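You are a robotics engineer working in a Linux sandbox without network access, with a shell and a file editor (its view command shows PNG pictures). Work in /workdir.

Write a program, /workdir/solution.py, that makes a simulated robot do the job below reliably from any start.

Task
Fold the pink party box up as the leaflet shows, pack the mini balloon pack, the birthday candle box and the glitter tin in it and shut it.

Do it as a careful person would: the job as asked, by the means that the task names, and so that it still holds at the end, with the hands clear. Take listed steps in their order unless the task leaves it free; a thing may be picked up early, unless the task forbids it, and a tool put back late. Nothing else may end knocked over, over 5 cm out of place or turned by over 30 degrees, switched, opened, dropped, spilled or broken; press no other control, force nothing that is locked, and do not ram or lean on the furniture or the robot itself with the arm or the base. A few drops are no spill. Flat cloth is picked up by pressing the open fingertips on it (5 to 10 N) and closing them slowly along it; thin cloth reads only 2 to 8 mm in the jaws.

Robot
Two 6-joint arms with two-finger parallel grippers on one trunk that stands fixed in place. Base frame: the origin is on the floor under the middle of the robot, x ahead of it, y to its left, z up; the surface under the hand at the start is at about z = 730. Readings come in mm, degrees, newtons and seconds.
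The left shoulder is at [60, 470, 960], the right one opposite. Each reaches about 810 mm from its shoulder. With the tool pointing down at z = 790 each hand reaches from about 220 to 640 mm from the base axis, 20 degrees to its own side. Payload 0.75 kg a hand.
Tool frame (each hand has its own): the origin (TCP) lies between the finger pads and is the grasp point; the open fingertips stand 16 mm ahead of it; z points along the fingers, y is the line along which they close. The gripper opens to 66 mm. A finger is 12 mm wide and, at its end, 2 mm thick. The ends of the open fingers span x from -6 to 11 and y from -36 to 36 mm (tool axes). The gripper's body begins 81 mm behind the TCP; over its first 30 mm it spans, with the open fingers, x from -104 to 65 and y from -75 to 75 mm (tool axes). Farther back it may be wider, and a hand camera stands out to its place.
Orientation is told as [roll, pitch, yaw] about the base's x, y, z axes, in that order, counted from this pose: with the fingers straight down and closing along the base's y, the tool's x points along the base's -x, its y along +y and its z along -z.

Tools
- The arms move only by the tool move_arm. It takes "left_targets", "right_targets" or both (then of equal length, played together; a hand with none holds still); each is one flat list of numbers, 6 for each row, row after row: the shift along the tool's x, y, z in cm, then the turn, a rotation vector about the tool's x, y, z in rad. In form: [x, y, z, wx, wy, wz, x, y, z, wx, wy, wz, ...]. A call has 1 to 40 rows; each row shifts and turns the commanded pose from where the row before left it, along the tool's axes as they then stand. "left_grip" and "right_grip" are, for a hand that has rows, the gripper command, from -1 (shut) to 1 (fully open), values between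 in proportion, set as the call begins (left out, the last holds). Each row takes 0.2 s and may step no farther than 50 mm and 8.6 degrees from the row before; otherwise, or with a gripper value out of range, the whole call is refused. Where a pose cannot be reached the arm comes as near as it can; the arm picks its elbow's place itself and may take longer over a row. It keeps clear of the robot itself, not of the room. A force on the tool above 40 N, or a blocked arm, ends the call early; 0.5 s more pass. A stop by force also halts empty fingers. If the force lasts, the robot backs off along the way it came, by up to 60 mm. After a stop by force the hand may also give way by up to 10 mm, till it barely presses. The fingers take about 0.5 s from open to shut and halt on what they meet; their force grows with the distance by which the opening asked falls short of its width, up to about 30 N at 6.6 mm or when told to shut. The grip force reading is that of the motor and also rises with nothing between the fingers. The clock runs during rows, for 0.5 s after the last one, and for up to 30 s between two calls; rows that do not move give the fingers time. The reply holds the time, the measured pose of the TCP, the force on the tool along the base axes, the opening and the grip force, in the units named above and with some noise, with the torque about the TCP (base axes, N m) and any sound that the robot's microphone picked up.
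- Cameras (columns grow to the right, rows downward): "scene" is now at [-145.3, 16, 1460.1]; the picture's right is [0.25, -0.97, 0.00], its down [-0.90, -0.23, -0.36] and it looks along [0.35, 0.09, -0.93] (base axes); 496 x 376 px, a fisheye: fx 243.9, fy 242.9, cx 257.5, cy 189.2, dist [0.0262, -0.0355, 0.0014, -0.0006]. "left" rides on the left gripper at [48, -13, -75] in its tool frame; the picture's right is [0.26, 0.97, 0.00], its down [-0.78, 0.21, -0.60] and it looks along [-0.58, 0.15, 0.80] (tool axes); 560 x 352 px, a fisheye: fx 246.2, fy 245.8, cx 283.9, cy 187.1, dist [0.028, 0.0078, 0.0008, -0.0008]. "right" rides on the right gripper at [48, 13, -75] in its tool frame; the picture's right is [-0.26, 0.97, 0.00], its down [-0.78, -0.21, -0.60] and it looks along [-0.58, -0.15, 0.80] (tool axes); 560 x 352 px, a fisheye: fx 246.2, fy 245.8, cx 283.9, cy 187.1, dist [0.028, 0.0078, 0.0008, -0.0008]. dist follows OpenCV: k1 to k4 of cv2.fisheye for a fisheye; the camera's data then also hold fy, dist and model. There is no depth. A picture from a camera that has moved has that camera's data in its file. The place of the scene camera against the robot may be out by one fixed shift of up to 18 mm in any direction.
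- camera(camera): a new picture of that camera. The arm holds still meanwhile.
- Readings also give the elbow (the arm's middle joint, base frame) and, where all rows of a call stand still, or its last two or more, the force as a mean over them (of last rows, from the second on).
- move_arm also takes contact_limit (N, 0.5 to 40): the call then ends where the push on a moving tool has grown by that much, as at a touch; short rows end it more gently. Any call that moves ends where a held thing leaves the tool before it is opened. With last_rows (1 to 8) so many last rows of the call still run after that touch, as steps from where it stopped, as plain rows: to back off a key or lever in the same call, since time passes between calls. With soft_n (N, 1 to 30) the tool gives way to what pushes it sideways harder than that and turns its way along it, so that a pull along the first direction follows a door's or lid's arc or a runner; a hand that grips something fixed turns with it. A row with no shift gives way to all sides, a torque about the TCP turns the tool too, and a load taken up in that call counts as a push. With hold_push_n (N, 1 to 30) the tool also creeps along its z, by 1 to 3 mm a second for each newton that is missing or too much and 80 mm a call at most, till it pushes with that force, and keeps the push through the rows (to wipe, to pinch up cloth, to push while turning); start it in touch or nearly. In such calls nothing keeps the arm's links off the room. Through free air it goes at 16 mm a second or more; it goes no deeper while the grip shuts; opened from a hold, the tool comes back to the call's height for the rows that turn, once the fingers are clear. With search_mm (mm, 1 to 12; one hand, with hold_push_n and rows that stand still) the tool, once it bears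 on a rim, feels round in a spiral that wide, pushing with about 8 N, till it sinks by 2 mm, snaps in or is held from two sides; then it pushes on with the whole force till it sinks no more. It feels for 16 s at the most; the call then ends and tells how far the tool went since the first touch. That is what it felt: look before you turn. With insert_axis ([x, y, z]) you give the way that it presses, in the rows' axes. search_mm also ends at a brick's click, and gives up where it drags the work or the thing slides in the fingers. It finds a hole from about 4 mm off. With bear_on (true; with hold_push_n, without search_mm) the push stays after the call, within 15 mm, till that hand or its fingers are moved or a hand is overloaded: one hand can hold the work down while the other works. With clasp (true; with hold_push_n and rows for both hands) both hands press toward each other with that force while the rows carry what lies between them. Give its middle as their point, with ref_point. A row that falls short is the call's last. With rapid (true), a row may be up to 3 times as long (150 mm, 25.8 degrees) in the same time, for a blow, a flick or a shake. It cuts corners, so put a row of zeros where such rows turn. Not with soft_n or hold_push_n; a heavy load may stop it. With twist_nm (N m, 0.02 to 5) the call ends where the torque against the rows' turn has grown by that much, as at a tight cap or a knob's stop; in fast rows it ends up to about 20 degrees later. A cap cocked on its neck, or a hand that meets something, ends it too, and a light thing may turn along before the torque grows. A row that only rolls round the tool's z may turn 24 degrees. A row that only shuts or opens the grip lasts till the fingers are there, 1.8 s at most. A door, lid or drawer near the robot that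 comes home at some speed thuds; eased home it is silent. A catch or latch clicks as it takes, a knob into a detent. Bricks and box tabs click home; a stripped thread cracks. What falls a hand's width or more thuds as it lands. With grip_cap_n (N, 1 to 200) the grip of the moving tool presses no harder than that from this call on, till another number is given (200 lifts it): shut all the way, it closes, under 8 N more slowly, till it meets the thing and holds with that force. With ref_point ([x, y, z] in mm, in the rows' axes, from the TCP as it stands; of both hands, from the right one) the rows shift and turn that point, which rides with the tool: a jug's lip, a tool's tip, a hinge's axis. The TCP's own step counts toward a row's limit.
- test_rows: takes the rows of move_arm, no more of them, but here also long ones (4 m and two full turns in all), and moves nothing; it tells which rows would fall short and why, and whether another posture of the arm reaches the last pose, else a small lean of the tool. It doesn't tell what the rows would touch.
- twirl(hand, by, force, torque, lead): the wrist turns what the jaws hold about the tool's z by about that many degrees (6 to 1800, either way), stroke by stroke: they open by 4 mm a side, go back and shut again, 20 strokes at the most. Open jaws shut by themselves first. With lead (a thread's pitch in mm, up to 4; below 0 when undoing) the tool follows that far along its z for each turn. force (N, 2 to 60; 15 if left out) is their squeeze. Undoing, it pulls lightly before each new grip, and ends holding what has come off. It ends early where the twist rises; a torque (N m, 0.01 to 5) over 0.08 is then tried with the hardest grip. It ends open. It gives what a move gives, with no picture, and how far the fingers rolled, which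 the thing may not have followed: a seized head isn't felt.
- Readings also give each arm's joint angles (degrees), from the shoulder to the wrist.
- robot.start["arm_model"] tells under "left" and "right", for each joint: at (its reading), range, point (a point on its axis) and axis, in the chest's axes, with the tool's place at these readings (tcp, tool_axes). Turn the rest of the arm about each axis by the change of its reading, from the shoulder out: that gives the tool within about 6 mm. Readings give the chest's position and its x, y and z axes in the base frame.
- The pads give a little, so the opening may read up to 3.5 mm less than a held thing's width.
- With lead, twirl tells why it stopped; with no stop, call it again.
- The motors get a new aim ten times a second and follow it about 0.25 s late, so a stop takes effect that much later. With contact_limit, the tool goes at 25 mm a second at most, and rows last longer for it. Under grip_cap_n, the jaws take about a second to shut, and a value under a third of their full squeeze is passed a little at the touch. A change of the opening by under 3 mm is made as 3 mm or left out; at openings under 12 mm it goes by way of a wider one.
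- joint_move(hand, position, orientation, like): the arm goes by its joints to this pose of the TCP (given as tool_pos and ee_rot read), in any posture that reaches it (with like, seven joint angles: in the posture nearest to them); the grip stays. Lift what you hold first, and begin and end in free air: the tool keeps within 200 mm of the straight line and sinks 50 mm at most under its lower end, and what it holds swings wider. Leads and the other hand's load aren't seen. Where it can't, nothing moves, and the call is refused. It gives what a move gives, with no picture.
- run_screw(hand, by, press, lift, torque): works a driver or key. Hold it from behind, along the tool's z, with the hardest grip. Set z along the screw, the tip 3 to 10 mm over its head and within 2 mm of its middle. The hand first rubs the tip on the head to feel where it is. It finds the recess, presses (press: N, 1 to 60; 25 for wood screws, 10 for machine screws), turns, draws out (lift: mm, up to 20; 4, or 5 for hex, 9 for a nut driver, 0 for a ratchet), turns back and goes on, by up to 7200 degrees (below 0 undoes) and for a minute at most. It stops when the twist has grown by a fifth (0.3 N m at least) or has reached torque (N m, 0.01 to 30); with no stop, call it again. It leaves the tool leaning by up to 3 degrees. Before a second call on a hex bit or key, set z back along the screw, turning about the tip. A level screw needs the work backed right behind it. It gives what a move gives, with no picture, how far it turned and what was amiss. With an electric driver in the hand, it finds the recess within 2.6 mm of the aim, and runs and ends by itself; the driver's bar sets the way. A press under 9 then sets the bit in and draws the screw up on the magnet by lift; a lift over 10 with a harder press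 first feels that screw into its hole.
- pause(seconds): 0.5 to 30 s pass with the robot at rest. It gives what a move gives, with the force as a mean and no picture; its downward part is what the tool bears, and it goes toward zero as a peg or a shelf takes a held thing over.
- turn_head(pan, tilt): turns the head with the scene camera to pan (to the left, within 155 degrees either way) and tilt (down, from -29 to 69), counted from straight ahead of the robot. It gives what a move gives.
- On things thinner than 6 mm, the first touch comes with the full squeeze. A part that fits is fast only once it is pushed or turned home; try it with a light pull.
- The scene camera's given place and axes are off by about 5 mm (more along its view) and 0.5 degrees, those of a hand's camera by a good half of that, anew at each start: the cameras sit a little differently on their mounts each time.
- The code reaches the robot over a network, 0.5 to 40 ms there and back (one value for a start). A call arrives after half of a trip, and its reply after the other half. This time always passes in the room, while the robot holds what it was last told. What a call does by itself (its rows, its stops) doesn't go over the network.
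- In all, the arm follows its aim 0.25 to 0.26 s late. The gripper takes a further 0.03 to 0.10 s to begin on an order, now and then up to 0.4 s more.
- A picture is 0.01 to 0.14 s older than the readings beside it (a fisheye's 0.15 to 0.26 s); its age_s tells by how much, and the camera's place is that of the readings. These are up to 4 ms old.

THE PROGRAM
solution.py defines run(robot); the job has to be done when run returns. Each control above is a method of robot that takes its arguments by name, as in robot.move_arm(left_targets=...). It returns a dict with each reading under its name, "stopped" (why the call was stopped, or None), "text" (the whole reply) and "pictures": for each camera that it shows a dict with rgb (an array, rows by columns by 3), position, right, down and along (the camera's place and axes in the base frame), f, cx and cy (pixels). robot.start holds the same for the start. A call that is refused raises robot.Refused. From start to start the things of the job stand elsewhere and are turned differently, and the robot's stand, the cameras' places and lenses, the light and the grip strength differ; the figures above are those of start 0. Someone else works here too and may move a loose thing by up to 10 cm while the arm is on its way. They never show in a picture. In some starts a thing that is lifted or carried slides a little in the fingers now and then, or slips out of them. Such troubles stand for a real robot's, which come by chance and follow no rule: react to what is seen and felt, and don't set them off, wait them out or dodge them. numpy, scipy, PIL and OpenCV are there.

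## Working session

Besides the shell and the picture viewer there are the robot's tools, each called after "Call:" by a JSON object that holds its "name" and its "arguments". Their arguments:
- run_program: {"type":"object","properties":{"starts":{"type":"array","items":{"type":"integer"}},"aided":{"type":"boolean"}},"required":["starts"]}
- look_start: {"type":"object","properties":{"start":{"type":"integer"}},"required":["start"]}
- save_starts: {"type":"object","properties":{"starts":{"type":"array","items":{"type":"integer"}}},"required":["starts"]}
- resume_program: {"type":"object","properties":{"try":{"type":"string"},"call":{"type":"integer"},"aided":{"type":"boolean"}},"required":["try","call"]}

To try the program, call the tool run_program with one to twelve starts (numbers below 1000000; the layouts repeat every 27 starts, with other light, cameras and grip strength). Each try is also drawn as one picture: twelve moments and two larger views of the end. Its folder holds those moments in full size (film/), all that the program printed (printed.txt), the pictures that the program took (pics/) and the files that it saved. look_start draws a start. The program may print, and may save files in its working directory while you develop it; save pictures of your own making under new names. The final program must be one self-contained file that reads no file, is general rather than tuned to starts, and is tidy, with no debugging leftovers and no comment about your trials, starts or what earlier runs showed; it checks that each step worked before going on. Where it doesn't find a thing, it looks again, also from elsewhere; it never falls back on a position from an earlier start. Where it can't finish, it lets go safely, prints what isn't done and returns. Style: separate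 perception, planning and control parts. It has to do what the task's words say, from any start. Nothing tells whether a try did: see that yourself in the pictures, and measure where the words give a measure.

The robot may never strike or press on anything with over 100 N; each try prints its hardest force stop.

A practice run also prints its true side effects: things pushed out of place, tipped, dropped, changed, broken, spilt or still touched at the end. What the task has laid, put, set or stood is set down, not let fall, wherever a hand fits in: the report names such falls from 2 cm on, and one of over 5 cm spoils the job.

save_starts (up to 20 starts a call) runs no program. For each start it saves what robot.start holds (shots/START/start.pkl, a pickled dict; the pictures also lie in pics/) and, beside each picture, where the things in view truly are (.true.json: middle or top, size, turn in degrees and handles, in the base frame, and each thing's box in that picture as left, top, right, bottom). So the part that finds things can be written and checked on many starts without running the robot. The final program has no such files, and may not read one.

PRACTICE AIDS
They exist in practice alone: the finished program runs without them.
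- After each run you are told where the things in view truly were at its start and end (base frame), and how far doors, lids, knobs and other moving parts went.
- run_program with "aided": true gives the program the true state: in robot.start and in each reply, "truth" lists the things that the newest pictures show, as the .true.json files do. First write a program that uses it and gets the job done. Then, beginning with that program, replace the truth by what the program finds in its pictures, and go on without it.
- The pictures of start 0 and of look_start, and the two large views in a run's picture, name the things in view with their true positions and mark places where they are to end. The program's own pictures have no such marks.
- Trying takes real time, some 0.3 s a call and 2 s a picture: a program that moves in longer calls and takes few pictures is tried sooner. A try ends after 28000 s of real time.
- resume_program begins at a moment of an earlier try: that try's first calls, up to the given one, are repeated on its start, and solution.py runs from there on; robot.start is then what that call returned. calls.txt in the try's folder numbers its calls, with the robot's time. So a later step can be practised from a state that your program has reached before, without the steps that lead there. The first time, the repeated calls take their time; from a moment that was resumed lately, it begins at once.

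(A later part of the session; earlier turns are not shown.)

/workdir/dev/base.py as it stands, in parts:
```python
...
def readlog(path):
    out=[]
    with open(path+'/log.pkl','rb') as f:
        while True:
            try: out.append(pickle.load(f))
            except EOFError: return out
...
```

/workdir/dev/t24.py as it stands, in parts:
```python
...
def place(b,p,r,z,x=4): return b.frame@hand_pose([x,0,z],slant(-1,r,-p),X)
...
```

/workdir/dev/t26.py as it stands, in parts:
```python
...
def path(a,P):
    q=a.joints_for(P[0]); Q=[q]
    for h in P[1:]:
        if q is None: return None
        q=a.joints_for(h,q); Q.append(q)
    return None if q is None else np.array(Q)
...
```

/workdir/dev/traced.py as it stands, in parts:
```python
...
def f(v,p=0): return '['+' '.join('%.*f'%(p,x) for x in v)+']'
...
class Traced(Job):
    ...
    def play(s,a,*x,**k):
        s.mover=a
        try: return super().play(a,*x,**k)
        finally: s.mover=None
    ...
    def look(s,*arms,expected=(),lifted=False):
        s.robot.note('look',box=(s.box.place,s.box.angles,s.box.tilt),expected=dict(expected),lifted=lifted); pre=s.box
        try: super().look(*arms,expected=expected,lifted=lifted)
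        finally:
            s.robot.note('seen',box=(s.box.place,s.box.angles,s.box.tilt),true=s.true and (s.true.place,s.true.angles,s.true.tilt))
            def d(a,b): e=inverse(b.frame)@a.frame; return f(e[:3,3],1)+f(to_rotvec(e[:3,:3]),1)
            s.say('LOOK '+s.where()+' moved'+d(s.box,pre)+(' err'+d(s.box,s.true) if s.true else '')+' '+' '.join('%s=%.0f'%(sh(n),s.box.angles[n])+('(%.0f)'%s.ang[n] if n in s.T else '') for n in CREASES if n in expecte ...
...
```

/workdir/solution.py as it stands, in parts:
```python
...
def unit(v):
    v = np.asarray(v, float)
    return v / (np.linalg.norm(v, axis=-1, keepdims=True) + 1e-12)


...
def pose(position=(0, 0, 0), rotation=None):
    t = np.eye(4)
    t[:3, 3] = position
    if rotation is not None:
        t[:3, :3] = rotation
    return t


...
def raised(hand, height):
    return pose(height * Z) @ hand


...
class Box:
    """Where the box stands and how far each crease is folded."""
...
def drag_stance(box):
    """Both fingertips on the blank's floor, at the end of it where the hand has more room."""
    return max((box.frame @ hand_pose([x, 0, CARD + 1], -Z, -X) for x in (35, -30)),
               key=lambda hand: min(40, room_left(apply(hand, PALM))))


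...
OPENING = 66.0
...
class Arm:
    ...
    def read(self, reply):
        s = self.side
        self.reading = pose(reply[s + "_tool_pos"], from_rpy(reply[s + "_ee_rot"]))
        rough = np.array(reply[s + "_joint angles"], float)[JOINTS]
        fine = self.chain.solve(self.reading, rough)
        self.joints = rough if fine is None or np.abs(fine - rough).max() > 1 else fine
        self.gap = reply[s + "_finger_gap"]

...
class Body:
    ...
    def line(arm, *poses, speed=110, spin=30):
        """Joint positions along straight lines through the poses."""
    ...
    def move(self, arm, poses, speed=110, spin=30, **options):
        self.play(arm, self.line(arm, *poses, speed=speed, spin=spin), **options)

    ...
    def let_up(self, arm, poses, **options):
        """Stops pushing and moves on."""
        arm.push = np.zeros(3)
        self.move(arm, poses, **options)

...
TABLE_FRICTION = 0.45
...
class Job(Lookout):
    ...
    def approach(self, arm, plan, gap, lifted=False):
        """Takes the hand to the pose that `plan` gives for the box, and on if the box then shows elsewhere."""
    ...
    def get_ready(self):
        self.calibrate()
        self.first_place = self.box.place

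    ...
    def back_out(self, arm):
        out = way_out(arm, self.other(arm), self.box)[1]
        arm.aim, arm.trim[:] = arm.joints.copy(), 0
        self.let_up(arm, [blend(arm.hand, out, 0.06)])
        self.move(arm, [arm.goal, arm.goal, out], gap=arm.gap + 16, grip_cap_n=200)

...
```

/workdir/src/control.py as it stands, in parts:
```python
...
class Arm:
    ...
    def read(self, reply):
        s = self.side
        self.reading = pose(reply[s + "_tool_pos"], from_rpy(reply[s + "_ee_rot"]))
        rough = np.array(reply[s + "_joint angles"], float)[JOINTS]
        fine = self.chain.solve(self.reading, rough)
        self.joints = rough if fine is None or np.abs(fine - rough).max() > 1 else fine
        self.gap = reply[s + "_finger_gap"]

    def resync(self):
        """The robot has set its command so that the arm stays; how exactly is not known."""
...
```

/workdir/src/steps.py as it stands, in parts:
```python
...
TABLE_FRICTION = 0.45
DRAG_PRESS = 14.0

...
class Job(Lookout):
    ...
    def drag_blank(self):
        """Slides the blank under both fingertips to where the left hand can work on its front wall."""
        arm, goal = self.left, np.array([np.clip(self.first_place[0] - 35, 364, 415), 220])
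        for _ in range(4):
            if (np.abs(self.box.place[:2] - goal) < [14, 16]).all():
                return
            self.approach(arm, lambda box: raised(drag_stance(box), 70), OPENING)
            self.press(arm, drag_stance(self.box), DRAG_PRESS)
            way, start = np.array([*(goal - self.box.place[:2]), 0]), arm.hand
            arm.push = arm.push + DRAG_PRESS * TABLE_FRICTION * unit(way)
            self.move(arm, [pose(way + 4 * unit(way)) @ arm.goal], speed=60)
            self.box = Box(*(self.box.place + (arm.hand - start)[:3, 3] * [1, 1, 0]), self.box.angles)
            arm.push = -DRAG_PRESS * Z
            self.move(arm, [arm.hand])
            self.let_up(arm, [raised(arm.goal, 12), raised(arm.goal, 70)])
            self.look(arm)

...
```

View /workdir/v/b.png

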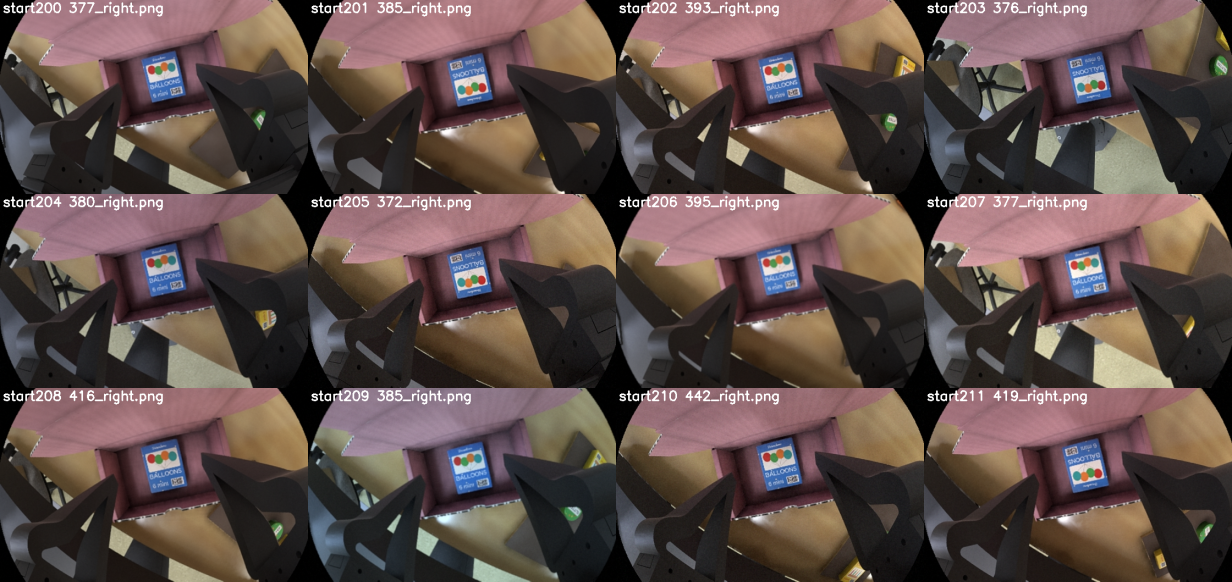

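```bash
cd /workdir && for d in runs/09[457]_start*; do awk -v n=${d##*_start} '/CAL/{match($0,/true\[[^]]*\]/); b=substr($0,RSTART,RLENGTH)} /press<drag_blank/{p=$0} /drag_blank:84/{match(p,/F\[[^]]*\]/); pf=substr(p,RSTART,RLENGTH); s=$0; sub(/.*walls l /,"",s); print n,b,pf,substr(s,1,110)}' $d/trace.txt; done
```

```text
120 true[327.7 200.7 -11.4] F[-9 4 20] [39 6 3] e[-2 -7 -0] g65.8 F[-11 -2 14]  box[360 210 -12 0]
121 true[399.0 284.9 6.9] F[-3 2 16] [-41 -10 3] e[9 7 0] g66.1 F[0 13 20]  box[381 236 7 0]
121 true[399.0 284.9 6.9] F[-4 2 13] [31 1 3] e[9 9 0] g66.1 F[9 3 16]  box[373 226 8 0]
122 true[437.0 256.0 14.9] F[-5 5 16] [-38 -4 3] e[11 7 0] g66.0 F[9 1 17]  box[412 233 15 0]
123 true[342.1 213.5 15.0] F[-4 5 17] [36 2 3] e[-5 -4 -0] g66.0 F[-11 6 15]  box[363 213 15 -0]
124 true[320.7 209.8 0.4] F[-4 3 17] [42 -0 3] e[-5 -7 0] g65.6 F[-13 3 19]  box[356 213 1 0]
125 true[240.4 206.3 1.7] F[-3 2 14] [51 2 4] e[-4 -7 -1] g65.8 F[-13 3 19]  box[349 212 1 -0]
125 true[240.4 206.3 1.7] F[-0 0 17] [38 2 3] e[-6 -8 -0] g65.9 F[-13 1 18]  box[358 212 0 -0]
126 true[416.0 221.3 22.4] F[-3 3 16] [36 1 4] e[7 3 0] g65.5 F[10 -8 14]  box[386 223 24 0]
127 true[303.0 259.0 8.7] F[-2 1 14] [43 -6 3] e[1 -0 -0] g65.9 F[-12 11 22]  box[359 223 7 -0]
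128 true[380.4 270.5 1.0] F[-2 1 13] [24 -4 3] e[6 6 -0] g65.4 F[-4 11 13]  box[380 227 1 0]
129 true[297.0 239.9 12.2] F[-6 7 20] [43 -6 4] e[-3 -3 -0] g66.1 F[-13 8 18]  box[357 219 12 -0]
130 true[265.2 277.6 -36.2] F[-4 1 23] [40 -1 3] e[-111 -13 0] g65.8 F[-2 -0 4]  STOP stopped in row 3 (left hand): the force on the tool passed its 
130 true[265.2 277.6 -36.2] F[-5 -1 17] [48 1 3] e[2 -1 -1] g65.8 F[-14 -1 17]  box[358 224 -38 0]
131 true[388.0 224.4 -6.7] F[-4 1 17] [35 0 3] e[7 6 0] g65.8 F[12 1 16]  box[367 224 -6 -0]
132 true[315.9 145.9 -22.2] F[1 -1 15] [36 21 2] e[-4 -11 -0] g65.9 F[2 -9 16]  box[350 195 -21 0]
132 true[315.9 145.9 -22.2] F[-1 -1 16] [33 4 2] e[-3 -12 -0] g65.2 F[2 -8 16]  box[359 210 -22 0]
133 true[441.8 234.5 31.1] F[-3 6 17] [-33 1 3] e[11 3 -0] g66.0 F[10 -5 13]  box[415 227 32 -0]
135 true[308.0 209.2 -7.7] F[-4 2 19] [43 2 3] e[-4 -8 0] g65.7 F[-13 1 18]  box[355 212 -7 0]
135 true[308.0 209.2 -7.7] F[-3 1 16] [40 -2 3] e[-4 -7 -0] g65.2 F[-14 2 18]  box[358 216 -7 -0]
136 true[309.0 226.3 -7.9] F[-2 -1 15] [42 -3 3] e[-2 -6 0] g65.9 F[-15 3 20]  box[358 217 -7 -0]
137 true[349.9 253.6 -3.5] F[-5 2 22] [45 -3 4] e[7 9 0] g65.9 F[-9 14 24]  box[362 228 -3 -0]
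138 true[348.7 233.5 9.1] F[-5 3 15] [31 -3 3] e[-2 -1 -0] g66.0 F[-11 10 17]  box[369 221 9 -0]
139 true[366.3 292.9 -17.1] F[-4 -0 18] [41 -12 4] e[6 11 0] g66.0 F[-10 9 19]  box[371 238 -17 0]
140 true[469.7 286.1 3.2] F[-0 -1 14] [-36 -4 3] e[9 8 -1] g65.9 F[7 4 15]  box[426 232 6 0]
141 true[409.1 227.7 15.8] F[-5 4 16] [36 -1 3] e[6 5 -0] g65.8 F[11 -5 15]  box[377 226 16 0]
141 true[409.1 227.7 15.8] F[-2 2 15] [-29 -4 3] e[10 8 -0] g65.9 F[7 6 18]  box[381 230 19 0]
142 true[350.6 246.2 -16.2] F[1 -1 18] [39 -5 3] e[4 2 -0] g66.0 F[-11 7 12]  box[368 223 -16 0]
143 true[340.8 202.5 -24.9] F[-3 0 16] [31 3 3] e[-4 -8 -0] g65.2 F[-11 -5 17]  box[363 212 -26 -0]
145 true[378.1 238.1 10.1] F[-2 1 19] [40 -3 4] e[11 9 0] g66.0 F[12 0 18]  box[365 230 10 -0]
146 true[334.7 290.4 -1.9] F[3 -2 15] [44 -8 4] e[3 5 -0] g65.9 F[-8 10 14]  box[360 230 -2 -0]
147 true[327.7 200.7 -11.4] F[-4 1 14] [39 4 4] e[-2 -6 -0] g66.1 F[-11 -0 15]  box[360 213 -11 -0]
148 true[399.0 284.9 6.9] F[-5 3 17] [-43 -9 3] e[9 6 0] g66.0 F[1 11 15]  box[382 234 7 0]
148 true[399.0 284.9 6.9] F[-2 -0 15] [31 1 3] e[10 8 -0] g66.0 F[10 3 19]  box[375 226 7 -0]
149 true[437.0 256.0 14.9] F[-4 4 17] [-38 -5 3] e[8 6 -0] g65.9 F[9 0 17]  box[409 232 15 0]
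150 true[342.1 213.5 15.0] F[-1 -1 12] [38 3 3] e[-5 -6 -1] g66.0 F[-13 7 19]  box[362 211 15 -0]
151 true[320.7 209.8 0.4] F[-5 3 15] [44 0 3] e[-4 -7 0] g65.7 F[-13 2 15]  box[355 214 1 -0]
152 true[240.4 206.3 1.7] F[-2 2 17] [54 3 3] e[-4 -7 -0] g65.8 F[-12 3 17]  box[345 209 2 0]
152 true[240.4 206.3 1.7] F[-3 2 17] [38 2 3] e[-6 -9 0] g65.5 F[-12 1 17]  box[358 211 1 -0]
153 true[416.0 221.3 22.4] F[-5 5 17] [38 0 4] e[7 4 0] g65.5 F[11 -8 15]  box[385 224 23 0]
```

```bash
cd /workdir && cat > dev/dragtest.py <<'E'
import sys; sys.path.insert(0,'/workdir/dev')
from traced import *
class T(Traced):
    def drag(s,goal,press,mode):
        arm=s.left
        s.approach(arm, lambda box: raised(drag_stance(box), 70), OPENING)
        s.press(arm, drag_stance(s.box), press)
        F0=np.array(s.robot.last['left_contact_force'])
        way, start = np.array([*(goal - s.box.place[:2]), 0]), arm.hand
        b0=s.box.place.copy(); log=''
        try:
            arm.push = arm.push + press * TABLE_FRICTION * unit(way)
            end=pose(way + 4 * unit(way)) @ arm.goal
            if mode=='now': s.move(arm,[end],speed=60)
            elif mode=='slow':
                a=s.line(arm,pose(12*unit(way))@arm.goal,speed=15); keep=arm.aim; arm.aim=a[-1]; b=s.line(arm,end,speed=60); arm.aim=keep
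                s.play(arm,a+b)
            elif mode=='steps':
                g=arm.goal
                for d in (0,4,8,12,16,24):
                    s.move(arm,[pose(d*unit(way))@g],speed=60); log+=' %d:%s%s'%(d,f(s.robot.last['left_contact_force']),f((arm.hand-start)[:3,3]))
                s.move(arm,[end],speed=60)
            F1=np.array(s.robot.last['left_contact_force'])
            s.box = Box(*(s.box.place + (arm.hand - start)[:3, 3] * [1, 1, 0]), s.box.angles)
            arm.push = -press * Z
            s.move(arm, [arm.hand]); s.let_up(arm, [raised(arm.goal, 12), raised(arm.goal, 70)]); r='ok F1'+f(F1)
        except Trouble as t:
            r='STOP '+str(t)[:20]; s.back_out(arm)
        s.look(arm)
        if mode!='now' or way[0]>0: print(mode,press,'F0',f(F0),r,'way',f(way[:2]),'moved',f(s.box.place-b0),log)
    def run(s):
        s.get_ready(); home=s.box.place[:2]-[8,-6]
        for press,mode in PLAN:
            s.drag(np.array([364,220.]),press,mode); s.drag(home,14,'now')
PLAN=[(14,'now'),(14,'steps'),(14,'slow'),(10,'now'),(10,'slow'),(14,'now'),(14,'slow'),(10,'now')]
def run(robot): T(robot).run()
E
cp dev/dragtest.py solution.py
```

```text
(no output)
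```

Call:
{"name": "run_program", "arguments": {"starts": [208,210,211]}}

```text
start 208: the program ran to its end; ended at 271 s after 288 calls; force stops 1, the hardest at 40 N; side effects: none; picture: runs/099_start208/film.png
truly, at the start (base frame, mm): pink party box middle [303.0, 259.0, 731.0], turned -81.0 degrees; mini balloon pack middle [361.0, -43.0, 747.0], turned -3.0 degrees; pink party box inside top [307.0, 260.0, 733.0], turned -81.0 degrees; birthday candle box middle [339.0, -212.0, 747.0], turned -10.0 degrees; glitter tin middle [350.0, -127.0, 747.0], turned -7.0 degrees; goods board middle [350.0, -127.0, 734.0], turned -7.0 degrees; pink party box right inner wall middle [330.0, 89.0, 731.0], turned to -0.0 degrees (shut 90.0, open 0.0); pink party box back wall middle [381.0, 271.0, 731.0], turned to -0.0 degrees (shut 90.0, open 0.0); pink party box right wall top middle [325.0, 119.0, 731.0], turned to -0.0 degrees (shut 90.0, open 0.0); pink party box right back ear middle [396.0, 170.0, 731.0], turned to 0.0 degrees (shut 90.0, open 0.0); pink party box lid middle [458.0, 283.0, 731.0], turned to -0.0 degrees (shut 90.0, open 0.0); pink party box right lid wing middle [472.0, 192.0, 731.0], turned to 0.0 degrees (shut 90.0, open 0.0); pink party box right outer wall middle [320.0, 149.0, 731.0], turned to -0.0 degrees (shut 90.0, open 0.0); pink party box left back ear middle [364.0, 372.0, 731.0], turned to 0.0 degrees (shut 90.0, open 0.0); pink party box left lid wing middle [444.0, 374.0, 731.0], turned to 0.0 degrees (shut 90.0, open 0.0); pink party box left outer wall middle [286.0, 369.0, 731.0], turned to -0.0 degrees (shut 90.0, open 0.0)
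truly, at the end (base frame, mm): pink party box middle [300.0, 266.0, 731.0], turned -105.0 degrees; mini balloon pack middle [361.0, -43.0, 747.0], turned -3.0 degrees; pink party box inside top [304.0, 265.0, 733.0], turned -105.0 degrees; birthday candle box middle [339.0, -212.0, 747.0], turned -10.0 degrees; glitter tin middle [350.0, -127.0, 747.0], turned -7.0 degrees; pink party box back wall middle [376.0, 246.0, 732.0], turned to 0.1 degrees (shut 90.0, open 0.0); pink party box front wall middle [224.0, 286.0, 732.0], turned to 0.3 degrees (shut 90.0, open 0.0); pink party box left back ear middle [401.0, 345.0, 732.0], turned to 0.1 degrees (shut 90.0, open 0.0); pink party box left outer wall middle [328.0, 373.0, 732.0], turned to 0.2 degrees (shut 90.0, open 0.0); pink party box right back ear middle [349.0, 147.0, 732.0], turned to 0.1 degrees (shut 90.0, open 0.0); pink party box right outer wall middle [271.0, 159.0, 732.0], turned to 0.4 degrees (shut 90.0, open 0.0); pink party box lid middle [451.0, 226.0, 732.0], turned to -0.1 degrees (shut 90.0, open 0.0); pink party box left wall top middle [336.0, 403.0, 732.0], turned to -0.1 degrees (shut 90.0, open 0.0); pink party box left front ear middle [251.0, 385.0, 732.0], turned to 0.1 degrees (shut 90.0, open 0.0); pink party box right wall top middle [264.0, 129.0, 732.0], turned to -0.0 degrees (shut 90.0, open 0.0); pink party box right front ear middle [199.0, 187.0, 732.0], turned to 0.3 degrees (shut 90.0, open 0.0)
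truly, parts that move: pink party box right inner wall turns from 90 (shut) to 0 (open) degrees: -0 at the start, -0 to -0 on the way, -0 at the end; pink party box back wall turns from 90 (shut) to 0 (open) degrees: -0 at the start, -0 to 0.1 on the way, 0.1 at the end; pink party box right wall top turns from 90 (shut) to 0 (open) degrees: -0 at the start, -0.1 to -0 on the way, -0 at the end; pink party box right back ear turns from 90 (shut) to 0 (open) degrees: 0 at the start, 0 to 0.1 on the way, 0.1 at the end; pink party box lid turns from 90 (shut) to 0 (open) degrees: -0 at the start, -0.1 to -0 on the way, -0.1 at the end; pink party box right lid wing turns from 90 (shut) to 0 (open) degrees: 0 at the start, 0 to 0.3 on the way, 0.3 at the end; pink party box right outer wall turns from 90 (shut) to 0 (open) degrees: -0 at the start, -0 to 0.8 on the way, 0.4 at the end; pink party box left back ear turns from 90 (shut) to 0 (open) degrees: 0 at the start, 0 to 0.1 on the way, 0.1 at the end
now 14 F0 [-1 -1 20] ok F1[-12 8 19] way [61 -41] moved [55 -36 -1] 
steps 14 F0 [-4 0 18] STOP stopped in row 4 (le way [63 -46] moved [34 -23 -0]  0:[-9 3 20][1 0 -0] 4:[-13 7 21][2 -1 -0] 8:[-13 8 20][5 -2 -0] 12:[-14 9 21][9 -5 -0] 16:[-15 9 23][12 -8 -0] 24:[-14 9 23][18 -12 -0]
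slow 14 F0 [2 -2 13] ok F1[-12 8 19] way [67 -49] moved [61 -40 -1] 
now 10 F0 [-8 4 13] ok F1[-13 7 17] way [66 -44] moved [59 -37 -1] 
slow 10 F0 [-5 2 11] ok F1[-9 6 8] way [61 -45] moved [55 -37 -2] 
now 14 F0 [-4 2 14] ok F1[-9 7 8] way [62 -46] moved [58 -38 -1] 
slow 14 F0 [-3 1 14] ok F1[-12 9 16] way [61 -45] moved [59 -40 -1] 
now 10 F0 [-8 5 14] ok F1[-12 8 16] way [64 -48] moved [58 -40 -1]

start 210: the program ran to its end; ended at 276 s after 289 calls; force stops 2, the hardest at 40 N; side effects: none; picture: runs/099_start210/film.png
truly, at the start (base frame, mm): pink party box middle [297.0, 240.0, 731.0], turned -78.0 degrees; mini balloon pack middle [410.0, -115.0, 747.0], turned -81.0 degrees; pink party box inside top [301.0, 241.0, 733.0], turned -78.0 degrees; birthday candle box middle [241.0, -131.0, 747.0], turned -88.0 degrees; glitter tin middle [326.0, -123.0, 747.0], turned -85.0 degrees; pink party box left lid wing middle [431.0, 363.0, 731.0], turned to 0.0 degrees (shut 90.0, open 0.0); pink party box tuck flap middle [522.0, 288.0, 731.0], turned to -0.0 degrees (shut 90.0, open 0.0); pink party box lid middle [450.0, 273.0, 731.0], turned to -0.0 degrees (shut 90.0, open 0.0); pink party box left back ear middle [351.0, 356.0, 731.0], turned to 0.0 degrees (shut 90.0, open 0.0); pink party box back wall middle [374.0, 256.0, 731.0], turned to -0.0 degrees (shut 90.0, open 0.0); goods board middle [326.0, -123.0, 734.0], turned -85.0 degrees; link plug middle [618.0, 256.0, 738.0], turned 11.0 degrees; pink party box right lid wing middle [470.0, 183.0, 731.0], turned to 0.0 degrees (shut 90.0, open 0.0); pink party box left outer wall middle [274.0, 348.0, 731.0], turned to -0.0 degrees (shut 90.0, open 0.0); link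 plug middle [662.0, 256.0, 738.0], turned 14.0 degrees; pink party box left wall top middle [267.0, 378.0, 731.0], turned to -0.0 degrees (shut 90.0, open 0.0)
truly, at the end (base frame, mm): pink party box middle [297.0, 245.0, 732.0], turned -90.0 degrees; mini balloon pack middle [410.0, -115.0, 747.0], turned -81.0 degrees; pink party box inside top [301.0, 245.0, 733.0], turned -90.0 degrees; birthday candle box middle [241.0, -131.0, 747.0], turned -88.0 degrees; glitter tin middle [326.0, -123.0, 747.0], turned -85.0 degrees; pink party box back wall middle [376.0, 246.0, 732.0], turned to 0.1 degrees (shut 90.0, open 0.0); pink party box left back ear middle [374.0, 348.0, 732.0], turned to 0.4 degrees (shut 90.0, open 0.0); pink party box front wall middle [218.0, 245.0, 732.0], turned to 0.4 degrees (shut 90.0, open 0.0); pink party box left outer wall middle [296.0, 356.0, 732.0], turned to 0.4 degrees (shut 90.0, open 0.0); pink party box right back ear middle [375.0, 143.0, 732.0], turned to 0.6 degrees (shut 90.0, open 0.0); pink party box right outer wall middle [298.0, 134.0, 732.0], turned to 0.2 degrees (shut 90.0, open 0.0); pink party box lid middle [453.0, 246.0, 732.0], turned to -0.0 degrees (shut 90.0, open 0.0); pink party box left wall top middle [296.0, 387.0, 732.0], turned to -0.0 degrees (shut 90.0, open 0.0); pink party box left front ear middle [219.0, 347.0, 732.0], turned to 0.4 degrees (shut 90.0, open 0.0); pink party box right wall top middle [298.0, 103.0, 732.0], turned to -0.0 degrees (shut 90.0, open 0.0); pink party box right front ear middle [220.0, 142.0, 732.0], turned to 0.1 degrees (shut 90.0, open 0.0)
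truly, parts that move: pink party box left lid wing turns from 90 (shut) to 0 (open) degrees: 0 at the start, 0 to 0.2 on the way, 0.2 at the end; pink party box tuck flap turns from 90 (shut) to 0 (open) degrees: -0 at the start, -0 to -0 on the way, -0 at the end; pink party box lid turns from 90 (shut) to 0 (open) degrees: -0 at the start, -0.1 to -0 on the way, -0 at the end; pink party box left back ear turns from 90 (shut) to 0 (open) degrees: 0 at the start, 0 to 0.5 on the way, 0.4 at the end; pink party box back wall turns from 90 (shut) to 0 (open) degrees: -0 at the start, -0 to 0.2 on the way, 0.1 at the end; pink party box right lid wing turns from 90 (shut) to 0 (open) degrees: 0 at the start, 0 to 0.3 on the way, 0.3 at the end; pink party box left outer wall turns from 90 (shut) to 0 (open) degrees: -0 at the start, -0 to 0.4 on the way, 0.4 at the end; pink party box left wall top turns from 90 (shut) to 0 (open) degrees: -0 at the start, -0 to -0 on the way, -0 at the end
now 14 F0 [-4 1 20] STOP stopped in row 5 (le way [68 -19] moved [24 -10 -0] 
steps 14 F0 [-3 1 18] STOP stopped in row 5 (le way [74 -25] moved [54 -21 0]  0:[-10 4 25][0 -0 0] 4:[-14 8 21][3 -2 -0] 8:[-15 7 23][6 -3 -0] 12:[-14 7 23][9 -5 -0] 16:[-14 7 23][12 -7 -0] 24:[-15 7 21][20 -10 -0]
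slow 14 F0 [-5 3 15] ok F1[-12 6 14] way [70 -26] moved [66 -24 -0] 
now 10 F0 [-8 4 16] ok F1[-14 6 23] way [69 -26] moved [63 -26 -1] 
slow 10 F0 [-7 2 14] ok F1[-15 6 22] way [72 -25] moved [67 -25 -0] 
now 14 F0 [-4 1 18] ok F1[-13 5 16] way [65 -23] moved [60 -23 0] 
slow 14 F0 [-6 3 17] ok F1[-13 6 18] way [69 -26] moved [64 -26 -1] 
now 10 F0 [-6 3 16] ok F1[-12 6 15] way [71 -28] moved [66 -26 -1]

start 211: the program ran to its end; ended at 277 s after 290 calls; force stops 3, the hardest at 40 N; side effects: none; picture: runs/099_start211/film.png
truly, at the start (base frame, mm): pink party box middle [265.0, 278.0, 731.0], turned -126.0 degrees; mini balloon pack middle [436.0, -194.0, 747.0], turned -116.0 degrees; pink party box inside top [268.0, 275.0, 733.0], turned -126.0 degrees; birthday candle box middle [289.0, -108.0, 747.0], turned -123.0 degrees; glitter tin middle [363.0, -151.0, 747.0], turned -120.0 degrees; pink party box left back ear middle [388.0, 314.0, 731.0], turned to 0.0 degrees (shut 90.0, open 0.0); pink party box left lid wing middle [446.0, 259.0, 731.0], turned to 0.0 degrees (shut 90.0, open 0.0); pink party box back wall middle [329.0, 231.0, 731.0], turned to -0.0 degrees (shut 90.0, open 0.0); pink party box left outer wall middle [331.0, 367.0, 731.0], turned to -0.0 degrees (shut 90.0, open 0.0); pink party box left wall top middle [349.0, 392.0, 731.0], turned to -0.0 degrees (shut 90.0, open 0.0); pink party box lid middle [391.0, 185.0, 731.0], turned to -0.0 degrees (shut 90.0, open 0.0); pink party box left inner wall middle [367.0, 416.0, 731.0], turned to -0.0 degrees (shut 90.0, open 0.0); pink party box tuck flap middle [451.0, 141.0, 731.0], turned to -0.0 degrees (shut 90.0, open 0.0); pink party box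 left front ear middle [263.0, 406.0, 731.0], turned to -0.0 degrees (shut 90.0, open 0.0); pink party box right lid wing middle [337.0, 111.0, 731.0], turned to 0.0 degrees (shut 90.0, open 0.0); pink party box right back ear middle [267.0, 149.0, 731.0], turned to 0.0 degrees (shut 90.0, open 0.0)
truly, at the end (base frame, mm): pink party box middle [267.0, 277.0, 731.0], turned -128.0 degrees; mini balloon pack middle [436.0, -194.0, 747.0], turned -116.0 degrees; pink party box inside top [270.0, 275.0, 733.0], turned -128.0 degrees; birthday candle box middle [289.0, -108.0, 747.0], turned -123.0 degrees; glitter tin middle [363.0, -151.0, 747.0], turned -120.0 degrees; pink party box back wall middle [329.0, 228.0, 732.0], turned to 0.0 degrees (shut 90.0, open 0.0); pink party box front wall middle [205.0, 326.0, 732.0], turned to 0.4 degrees (shut 90.0, open 0.0); pink party box right outer wall middle [198.0, 190.0, 732.0], turned to 0.1 degrees (shut 90.0, open 0.0); pink party box right back ear middle [265.0, 149.0, 732.0], turned to 0.6 degrees (shut 90.0, open 0.0); pink party box left outer wall middle [336.0, 364.0, 732.0], turned to 0.4 degrees (shut 90.0, open 0.0); pink party box left back ear middle [391.0, 309.0, 732.0], turned to 0.1 degrees (shut 90.0, open 0.0); pink party box lid middle [390.0, 180.0, 732.0], turned to -0.0 degrees (shut 90.0, open 0.0); pink party box right front ear middle [143.0, 245.0, 732.0], turned to 0.5 degrees (shut 90.0, open 0.0); pink party box right wall top middle [179.0, 166.0, 732.0], turned to -0.1 degrees (shut 90.0, open 0.0); pink party box left front ear middle [270.0, 406.0, 732.0], turned to 0.0 degrees (shut 90.0, open 0.0); pink party box left wall top middle [355.0, 389.0, 732.0], turned to 0.0 degrees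 (shut 90.0, open 0.0)
truly, parts that move: pink party box left back ear turns from 90 (shut) to 0 (open) degrees: 0 at the start, 0 to 0.1 on the way, 0.1 at the end; pink party box left lid wing turns from 90 (shut) to 0 (open) degrees: 0 at the start, 0 to 0.1 on the way, 0.1 at the end; pink party box back wall turns from 90 (shut) to 0 (open) degrees: -0 at the start, -0 to 0.1 on the way, 0 at the end; pink party box left outer wall turns from 90 (shut) to 0 (open) degrees: -0 at the start, -0 to 0.8 on the way, 0.4 at the end; pink party box left wall top turns from 90 (shut) to 0 (open) degrees: -0 at the start, -0 to -0 on the way, 0 at the end; pink party box lid turns from 90 (shut) to 0 (open) degrees: -0 at the start, -0.1 to -0 on the way, -0 at the end; pink party box left inner wall turns from 90 (shut) to 0 (open) degrees: -0 at the start, -0 to -0 on the way, -0 at the end; pink party box tuck flap turns from 90 (shut) to 0 (open) degrees: -0 at the start, -0 to -0 on the way, -0 at the end
now 14 F0 [-4 4 26] STOP stopped in row 3 (le way [96 -57] moved [9 -7 1] 
steps 14 F0 [-4 1 15] ok F1[-12 9 18] way [102 -62] moved [99 -61 -2]  0:[-9 5 20][1 -1 -1] 4:[-11 8 16][4 -2 -0] 8:[-11 8 15][8 -5 -0] 12:[-10 6 15][10 -6 -0] 16:[-11 7 15][13 -9 -0] 24:[-11 7 15][20 -13 -0]
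slow 14 F0 [-4 2 19] STOP stopped in row 8 (le way [92 -56] moved [28 -17 -0] 
now 10 F0 [-2 -0 8] ok F1[-10 6 8] way [103 -66] moved [90 -51 -6] 
slow 10 F0 [-4 2 6] ok F1[-11 6 12] way [90 -56] moved [80 -47 -4] 
now 14 F0 [-5 5 20] STOP stopped in row 3 (le way [96 -59] moved [12 -8 0] 
slow 14 F0 [-2 -0 13] ok F1[-10 8 13] way [101 -61] moved [92 -55 -4] 
now 10 F0 [-3 0 13] ok F1[-12 7 14] way [95 -58] moved [86 -51 -3]
```

```bash
cd /workdir && python3 - <<'E'
s=open('dev/dragtest.py').read()
s=s.replace("if mode=='now': s.move(arm,[end],speed=60)","if mode=='now': s.move(arm,[end],speed=30)")
s=s.replace("if mode!='now' or way[0]>0: print(mode,press,'F0',f(F0),r,'way',f(way[:2]),'moved',f(s.box.place-b0),log)","print(press,f(F0[2:]),r,f(way[:2]),f(s.box.place-b0))")
s=s.replace("s.drag(np.array([364,220.]),press,mode); s.drag(home,14,'now')","s.drag(np.array([np.clip(home[0]-27,364,415),220.]),press,mode); s.drag(home,press,'now')")
s=s.replace("PLAN=[(14,'now'),(14,'steps'),(14,'slow'),(10,'now'),(10,'slow'),(14,'now'),(14,'slow'),(10,'now')]","PLAN=[(12,'now')]*6")
open('dev/dragtest.py','w').write(s)
E
cp dev/dragtest.py solution.py
```

```text
(no output)
```

Call:
{"name": "run_program", "arguments": {"starts": [210,211,140]}}

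```text
start 210: the program ran to its end; ended at 242 s after 225 calls; force stops 0; side effects: none; picture: runs/100_start210/film.png
truly, at the start (base frame, mm): pink party box middle [297.0, 240.0, 731.0], turned -78.0 degrees; mini balloon pack middle [410.0, -115.0, 747.0], turned -81.0 degrees; pink party box inside top [301.0, 241.0, 733.0], turned -78.0 degrees; birthday candle box middle [241.0, -131.0, 747.0], turned -88.0 degrees; glitter tin middle [326.0, -123.0, 747.0], turned -85.0 degrees; pink party box left lid wing middle [431.0, 363.0, 731.0], turned to 0.0 degrees (shut 90.0, open 0.0); pink party box tuck flap middle [522.0, 288.0, 731.0], turned to -0.0 degrees (shut 90.0, open 0.0); pink party box lid middle [450.0, 273.0, 731.0], turned to -0.0 degrees (shut 90.0, open 0.0); pink party box left back ear middle [351.0, 356.0, 731.0], turned to 0.0 degrees (shut 90.0, open 0.0); pink party box back wall middle [374.0, 256.0, 731.0], turned to -0.0 degrees (shut 90.0, open 0.0); goods board middle [326.0, -123.0, 734.0], turned -85.0 degrees; link plug middle [618.0, 256.0, 738.0], turned 11.0 degrees; pink party box right lid wing middle [470.0, 183.0, 731.0], turned to 0.0 degrees (shut 90.0, open 0.0); pink party box left outer wall middle [274.0, 348.0, 731.0], turned to -0.0 degrees (shut 90.0, open 0.0); link plug middle [662.0, 256.0, 738.0], turned 14.0 degrees; pink party box left wall top middle [267.0, 378.0, 731.0], turned to -0.0 degrees (shut 90.0, open 0.0)
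truly, at the end (base frame, mm): pink party box middle [303.0, 240.0, 732.0], turned -83.0 degrees; mini balloon pack middle [410.0, -115.0, 747.0], turned -81.0 degrees; pink party box inside top [307.0, 241.0, 733.0], turned -83.0 degrees; birthday candle box middle [241.0, -131.0, 747.0], turned -88.0 degrees; glitter tin middle [326.0, -123.0, 747.0], turned -85.0 degrees; pink party box back wall middle [381.0, 250.0, 732.0], turned to 0.0 degrees (shut 90.0, open 0.0); pink party box left outer wall middle [289.0, 350.0, 732.0], turned to 0.4 degrees (shut 90.0, open 0.0); pink party box front wall middle [225.0, 231.0, 732.0], turned to 0.3 degrees (shut 90.0, open 0.0); pink party box left back ear middle [367.0, 351.0, 732.0], turned to 0.1 degrees (shut 90.0, open 0.0); pink party box right outer wall middle [316.0, 130.0, 732.0], turned to -0.0 degrees (shut 90.0, open 0.0); pink party box right back ear middle [392.0, 148.0, 732.0], turned to 0.1 degrees (shut 90.0, open 0.0); pink party box left wall top middle [286.0, 381.0, 732.0], turned to 0.0 degrees (shut 90.0, open 0.0); pink party box left front ear middle [213.0, 332.0, 732.0], turned to 0.3 degrees (shut 90.0, open 0.0); pink party box lid middle [458.0, 259.0, 732.0], turned to -0.0 degrees (shut 90.0, open 0.0); pink party box right front ear middle [238.0, 129.0, 732.0], turned to 0.0 degrees (shut 90.0, open 0.0); pink party box left lid wing middle [448.0, 351.0, 732.0], turned to 0.0 degrees (shut 90.0, open 0.0)
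truly, parts that move: pink party box left lid wing turns from 90 (shut) to 0 (open) degrees: 0 at the start, 0 to 0 on the way, 0 at the end; pink party box tuck flap turns from 90 (shut) to 0 (open) degrees: -0 at the start, -0 to -0 on the way, -0 at the end; pink party box lid turns from 90 (shut) to 0 (open) degrees: -0 at the start, -0.1 to -0 on the way, -0 at the end; pink party box left back ear turns from 90 (shut) to 0 (open) degrees: 0 at the start, 0 to 0.1 on the way, 0.1 at the end; pink party box back wall turns from 90 (shut) to 0 (open) degrees: -0 at the start, -0 to 0.1 on the way, 0 at the end; pink party box right lid wing turns from 90 (shut) to 0 (open) degrees: 0 at the start, 0 to 0.4 on the way, 0.3 at the end; pink party box left outer wall turns from 90 (shut) to 0 (open) degrees: -0 at the start, -0 to 0.4 on the way, 0.4 at the end; pink party box left wall top turns from 90 (shut) to 0 (open) degrees: -0 at the start, -0 to -0 on the way, 0 at the end
12 [18] ok F1[-15 6 19] [68 -19] [62 -23 -0]
12 [14] ok F1[10 -5 14] [-70 28] [-62 24 1]
12 [18] ok F1[-14 5 17] [67 -20] [64 -22 -1]
12 [14] ok F1[11 -5 11] [-72 26] [-68 27 -2]
12 [12] ok F1[-12 6 16] [71 -25] [68 -24 0]
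12 [14] ok F1[12 -4 15] [-72 23] [-65 20 -0]
12 [15] ok F1[-12 6 15] [68 -22] [65 -23 0]
12 [13] ok F1[10 -6 12] [-72 26] [-66 24 -1]
12 [14] ok F1[-14 5 18] [69 -23] [66 -24 -0]
12 [15] ok F1[11 -4 12] [-73 27] [-65 25 -1]
12 [17] ok F1[-13 7 18] [68 -23] [64 -24 -0]
12 [15] ok F1[12 -4 14] [-72 26] [-59 20 -0]

start 211: the program ran to its end; ended at 249 s after 226 calls; force stops 1, the hardest at 40 N; side effects: none; picture: runs/100_start211/film.png
truly, at the start (base frame, mm): pink party box middle [265.0, 278.0, 731.0], turned -126.0 degrees; mini balloon pack middle [436.0, -194.0, 747.0], turned -116.0 degrees; pink party box inside top [268.0, 275.0, 733.0], turned -126.0 degrees; birthday candle box middle [289.0, -108.0, 747.0], turned -123.0 degrees; glitter tin middle [363.0, -151.0, 747.0], turned -120.0 degrees; pink party box left back ear middle [388.0, 314.0, 731.0], turned to 0.0 degrees (shut 90.0, open 0.0); pink party box left lid wing middle [446.0, 259.0, 731.0], turned to 0.0 degrees (shut 90.0, open 0.0); pink party box back wall middle [329.0, 231.0, 731.0], turned to -0.0 degrees (shut 90.0, open 0.0); pink party box left outer wall middle [331.0, 367.0, 731.0], turned to -0.0 degrees (shut 90.0, open 0.0); pink party box left wall top middle [349.0, 392.0, 731.0], turned to -0.0 degrees (shut 90.0, open 0.0); pink party box lid middle [391.0, 185.0, 731.0], turned to -0.0 degrees (shut 90.0, open 0.0); pink party box left inner wall middle [367.0, 416.0, 731.0], turned to -0.0 degrees (shut 90.0, open 0.0); pink party box tuck flap middle [451.0, 141.0, 731.0], turned to -0.0 degrees (shut 90.0, open 0.0); pink party box left front ear middle [263.0, 406.0, 731.0], turned to -0.0 degrees (shut 90.0, open 0.0); pink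 party box right lid wing middle [337.0, 111.0, 731.0], turned to 0.0 degrees (shut 90.0, open 0.0); pink party box right back ear middle [267.0, 149.0, 731.0], turned to 0.0 degrees (shut 90.0, open 0.0)
truly, at the end (base frame, mm): pink party box middle [271.0, 273.0, 732.0], turned -117.0 degrees; mini balloon pack middle [436.0, -194.0, 747.0], turned -116.0 degrees; pink party box inside top [274.0, 272.0, 733.0], turned -117.0 degrees; birthday candle box middle [289.0, -108.0, 747.0], turned -123.0 degrees; glitter tin middle [363.0, -151.0, 747.0], turned -120.0 degrees; pink party box back wall middle [342.0, 238.0, 732.0], turned to 0.1 degrees (shut 90.0, open 0.0); pink party box front wall middle [201.0, 309.0, 732.0], turned to 0.3 degrees (shut 90.0, open 0.0); pink party box left outer wall middle [321.0, 373.0, 732.0], turned to 0.8 degrees (shut 90.0, open 0.0); pink party box left back ear middle [386.0, 330.0, 732.0], turned to 0.3 degrees (shut 90.0, open 0.0); pink party box right outer wall middle [221.0, 174.0, 732.0], turned to 0.1 degrees (shut 90.0, open 0.0); pink party box right back ear middle [294.0, 147.0, 732.0], turned to 0.1 degrees (shut 90.0, open 0.0); pink party box lid middle [411.0, 203.0, 732.0], turned to -0.0 degrees (shut 90.0, open 0.0); pink party box left wall top middle [335.0, 400.0, 732.0], turned to -0.0 degrees (shut 90.0, open 0.0); pink party box left front ear middle [248.0, 400.0, 732.0], turned to 0.0 degrees (shut 90.0, open 0.0); pink party box right front ear middle [156.0, 217.0, 732.0], turned to 0.0 degrees (shut 90.0, open 0.0); pink party box right wall top middle [207.0, 147.0, 732.0], turned to -0.0 degrees (shut 90.0, open 0.0)
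truly, parts that move: pink party box left back ear turns from 90 (shut) to 0 (open) degrees: 0 at the start, 0 to 0.3 on the way, 0.3 at the end; pink party box left lid wing turns from 90 (shut) to 0 (open) degrees: 0 at the start, 0 to 0.1 on the way, 0.1 at the end; pink party box back wall turns from 90 (shut) to 0 (open) degrees: -0 at the start, -0 to 0.2 on the way, 0.1 at the end; pink party box left outer wall turns from 90 (shut) to 0 (open) degrees: -0 at the start, -0 to 0.8 on the way, 0.8 at the end; pink party box left wall top turns from 90 (shut) to 0 (open) degrees: -0 at the start, -0 to -0 on the way, -0 at the end; pink party box lid turns from 90 (shut) to 0 (open) degrees: -0 at the start, -0.1 to -0 on the way, -0 at the end; pink party box left inner wall turns from 90 (shut) to 0 (open) degrees: -0 at the start, -0 to -0 on the way, -0 at the end; pink party box tuck flap turns from 90 (shut) to 0 (open) degrees: -0 at the start, -0 to -0 on the way, -0 at the end
12 [24] STOP stopped in row 3 (le [96 -57] [2 -2 0]
12 [12] ok F1[10 -7 11] [-10 7] [-12 9 0]
12 [13] ok F1[-14 8 19] [106 -65] [102 -62 -1]
12 [14] ok F1[10 -5 10] [-100 60] [-96 59 2]
12 [15] ok F1[-11 7 13] [100 -61] [96 -57 -2]
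12 [17] ok F1[12 -6 14] [-99 58] [-86 48 3]
12 [16] ok F1[-12 7 14] [90 -53] [88 -51 -1]
12 [15] ok F1[10 -6 11] [-102 61] [-96 58 2]
12 [23] ok F1[-13 8 18] [98 -60] [94 -57 -1]
12 [17] ok F1[11 -6 14] [-99 60] [-85 52 2]
12 [18] ok F1[-11 8 16] [90 -54] [86 -54 -1]
12 [20] ok F1[12 -7 16] [-99 63] [-86 53 5]

start 140: the program ran to its end; ended at 244 s after 225 calls; force stops 0; side effects: none; picture: runs/100_start140/film.png
truly, at the start (base frame, mm): pink party box middle [470.0, 286.0, 731.0], turned -87.0 degrees; mini balloon pack middle [491.0, -233.0, 747.0], turned 162.0 degrees; pink party box inside top [474.0, 286.0, 733.0], turned -87.0 degrees; birthday candle box middle [555.0, -76.0, 747.0], turned 155.0 degrees; glitter tin middle [523.0, -154.0, 747.0], turned 158.0 degrees; goods board middle [523.0, -154.0, 734.0], turned 158.0 degrees; pink party box right front ear middle [398.0, 180.0, 731.0], turned to -0.0 degrees (shut 90.0, open 0.0); pink party box front wall middle [391.0, 282.0, 731.0], turned to 0.0 degrees (shut 90.0, open 0.0); pink party box right outer wall middle [476.0, 175.0, 731.0], turned to -0.0 degrees (shut 90.0, open 0.0); pink party box right wall top middle [478.0, 145.0, 731.0], turned to -0.0 degrees (shut 90.0, open 0.0); pink party box right inner wall middle [479.0, 115.0, 731.0], turned to -0.0 degrees (shut 90.0, open 0.0); pink party box left front ear middle [387.0, 384.0, 731.0], turned to -0.0 degrees (shut 90.0, open 0.0); pink party box right back ear middle [553.0, 188.0, 731.0], turned to 0.0 degrees (shut 90.0, open 0.0); pink party box left outer wall middle [464.0, 397.0, 731.0], turned to -0.0 degrees (shut 90.0, open 0.0); pink party box back wall middle [549.0, 291.0, 731.0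], turned to -0.0 degrees (shut 90.0, open 0.0); pink party box left wall top middle [462.0, 428.0, 731.0], turned to -0.0 degrees (shut 90.0, open 0.0)
truly, at the end (base frame, mm): pink party box middle [454.0, 278.0, 732.0], turned -77.0 degrees; mini balloon pack middle [491.0, -233.0, 747.0], turned 162.0 degrees; pink party box inside top [458.0, 279.0, 733.0], turned -77.0 degrees; birthday candle box middle [555.0, -76.0, 747.0], turned 155.0 degrees; glitter tin middle [523.0, -154.0, 747.0], turned 158.0 degrees; pink party box back wall middle [531.0, 296.0, 732.0], turned to 0.0 degrees (shut 90.0, open 0.0); pink party box left back ear middle [506.0, 395.0, 732.0], turned to 0.2 degrees (shut 90.0, open 0.0); pink party box right back ear middle [553.0, 196.0, 732.0], turned to 0.4 degrees (shut 90.0, open 0.0); pink party box lid middle [607.0, 314.0, 732.0], turned to -0.0 degrees (shut 90.0, open 0.0); pink party box left outer wall middle [429.0, 386.0, 732.0], turned to 0.2 degrees (shut 90.0, open 0.0); pink party box front wall middle [378.0, 260.0, 732.0], turned to 0.3 degrees (shut 90.0, open 0.0); pink party box right outer wall middle [480.0, 170.0, 732.0], turned to 0.1 degrees (shut 90.0, open 0.0); pink party box left wall top middle [422.0, 416.0, 732.0], turned to 0.0 degrees (shut 90.0, open 0.0); pink party box left lid wing middle [586.0, 403.0, 732.0], turned to 0.2 degrees (shut 90.0, open 0.0); pink party box right lid wing middle [628.0, 224.0, 732.0], turned to 0.3 degrees (shut 90.0, open 0.0); pink party box right wall top middle [487.0, 140.0, 732.0], turned to 0.0 degrees (shut 90.0, open 0.0)
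truly, parts that move: pink party box right front ear turns from 90 (shut) to 0 (open) degrees: -0 at the start, -0 to -0 on the way, 0 at the end; pink party box front wall turns from 90 (shut) to 0 (open) degrees: 0 at the start, 0 to 0.3 on the way, 0.3 at the end; pink party box right outer wall turns from 90 (shut) to 0 (open) degrees: -0 at the start, -0 to 0.8 on the way, 0.1 at the end; pink party box right wall top turns from 90 (shut) to 0 (open) degrees: -0 at the start, -0 to -0 on the way, 0 at the end; pink party box right inner wall turns from 90 (shut) to 0 (open) degrees: -0 at the start, -0 to -0 on the way, 0 at the end; pink party box left front ear turns from 90 (shut) to 0 (open) degrees: -0 at the start, -0 to 0.1 on the way, 0.1 at the end; pink party box right back ear turns from 90 (shut) to 0 (open) degrees: 0 at the start, 0 to 0.4 on the way, 0.4 at the end; pink party box left outer wall turns from 90 (shut) to 0 (open) degrees: -0 at the start, -0 to 0.3 on the way, 0.2 at the end
12 [11] ok F1[7 4 14] [-57 -69] [-48 -56 3]
12 [12] ok F1[-9 -1 13] [40 62] [32 41 0]
12 [15] ok F1[8 4 16] [-41 -54] [-32 -40 2]
12 [14] ok F1[-12 -2 14] [40 61] [34 42 -0]
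12 [15] ok F1[5 5 13] [-44 -55] [-37 -44 1]
12 [11] ok F1[-10 -3 12] [42 64] [30 46 -0]
12 [13] ok F1[-1 8 11] [-37 -57] [-31 -48 2]
12 [15] ok F1[-10 -2 13] [44 67] [39 49 -0]
12 [14] ok F1[8 4 16] [-44 -57] [-36 -45 1]
12 [13] ok F1[-10 -2 14] [41 63] [36 49 -2]
12 [15] ok F1[2 8 14] [-43 -62] [-35 -50 2]
12 [13] ok F1[-11 -3 15] [41 64] [33 49 -1]
```

```bash
cd /workdir && python3 - <<'E'
import sys; sys.path.insert(0,'dev')
from base import readlog
L=readlog('runs/100_start211'); seen=set()
for n,tag,name,k,o in L:
    if name not in seen and not name.startswith('note'):
        seen.add(name); print(name,[x for x in o if 'force' in x])
E
cat dev/edit.py; python3 - <<'E'
def sub(p,a,b):
    s=open(p).read(); assert s.count(a)==1,(p,a,s.count(a)); open(p,'w').write(s.replace(a,b))
sub('/workdir/src/control.py','''        self.gap = reply[s + "_finger_gap"]
''','''        self.gap = reply[s + "_finger_gap"]
        self.bearing = reply[s + "_contact_force"][2]
''')
sub('/workdir/src/steps.py','DRAG_PRESS = 14.0','DRAG_PRESS = 12.0')
sub('/workdir/src/steps.py','''            way, start = np.array([*(goal - self.box.place[:2]), 0]), arm.hand
            arm.push = arm.push + DRAG_PRESS * TABLE_FRICTION * unit(way)
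            self.move(arm, [pose(way + 4 * unit(way)) @ arm.goal], speed=60)
''','''            way, start = np.array([*(goal - self.box.place[:2]), 0]), arm.hand
            down = arm.push = arm.push + np.clip(arm.bearing - 16, 0, 7) * Z
            self.move(arm, [arm.goal])
            arm.push = down + DRAG_PRESS * TABLE_FRICTION * unit(way)
            self.move(arm, [pose(way + 4 * unit(way)) @ arm.goal], speed=30)
''')
sub('/workdir/src/steps.py','''            arm.push = -DRAG_PRESS * Z
            self.move(arm, [arm.hand])''','''            arm.push = down
            self.move(arm, [arm.hand])''')
s=open('/workdir/dev/dragtest.py').read()
s=s.replace("            arm.push = arm.push + press * TABLE_FRICTION * unit(way)\n","            down = arm.push = arm.push + np.clip(arm.bearing - 16, 0, 7) * Z\n            s.move(arm,[arm.goal]); F0=np.r_[F0,arm.bearing]\n            arm.push = down + press * TABLE_FRICTION * unit(way)\n").replace("arm.push = -press * Z","arm.push = down")
open('/workdir/dev/dragtest.py','w').write(s)
E
cp dev/dragtest.py solution.py
```

```text
start ['left_contact_force', 'left_gripper_force', 'right_contact_force', 'right_gripper_force']
turn_head ['left_contact_force', 'left_gripper_force', 'right_contact_force', 'right_gripper_force']
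camera []
joint_move ['left_contact_force', 'left_gripper_force', 'right_contact_force', 'right_gripper_force']
move_arm ['left_contact_force', 'left_gripper_force', 'right_contact_force', 'right_gripper_force']
pause ['left_contact_force', 'left_mean force', 'left_gripper_force', 'right_contact_force', 'right_mean force', 'right_gripper_force']
def sub(path,*pairs):
    path='/workdir/'+path; s=open(path).read()
    for a,b in pairs:
        assert s.count(a)==1,(s.count(a),a)
        s=s.replace(a,b)
    open(path,'w').write(s)
def between(path,a,b,new):
    path='/workdir/'+path; s=open(path).read(); i=s.index(a); j=s.index(b,i) if b else len(s)
    open(path,'w').write(s[:i]+new+s[j:])
```

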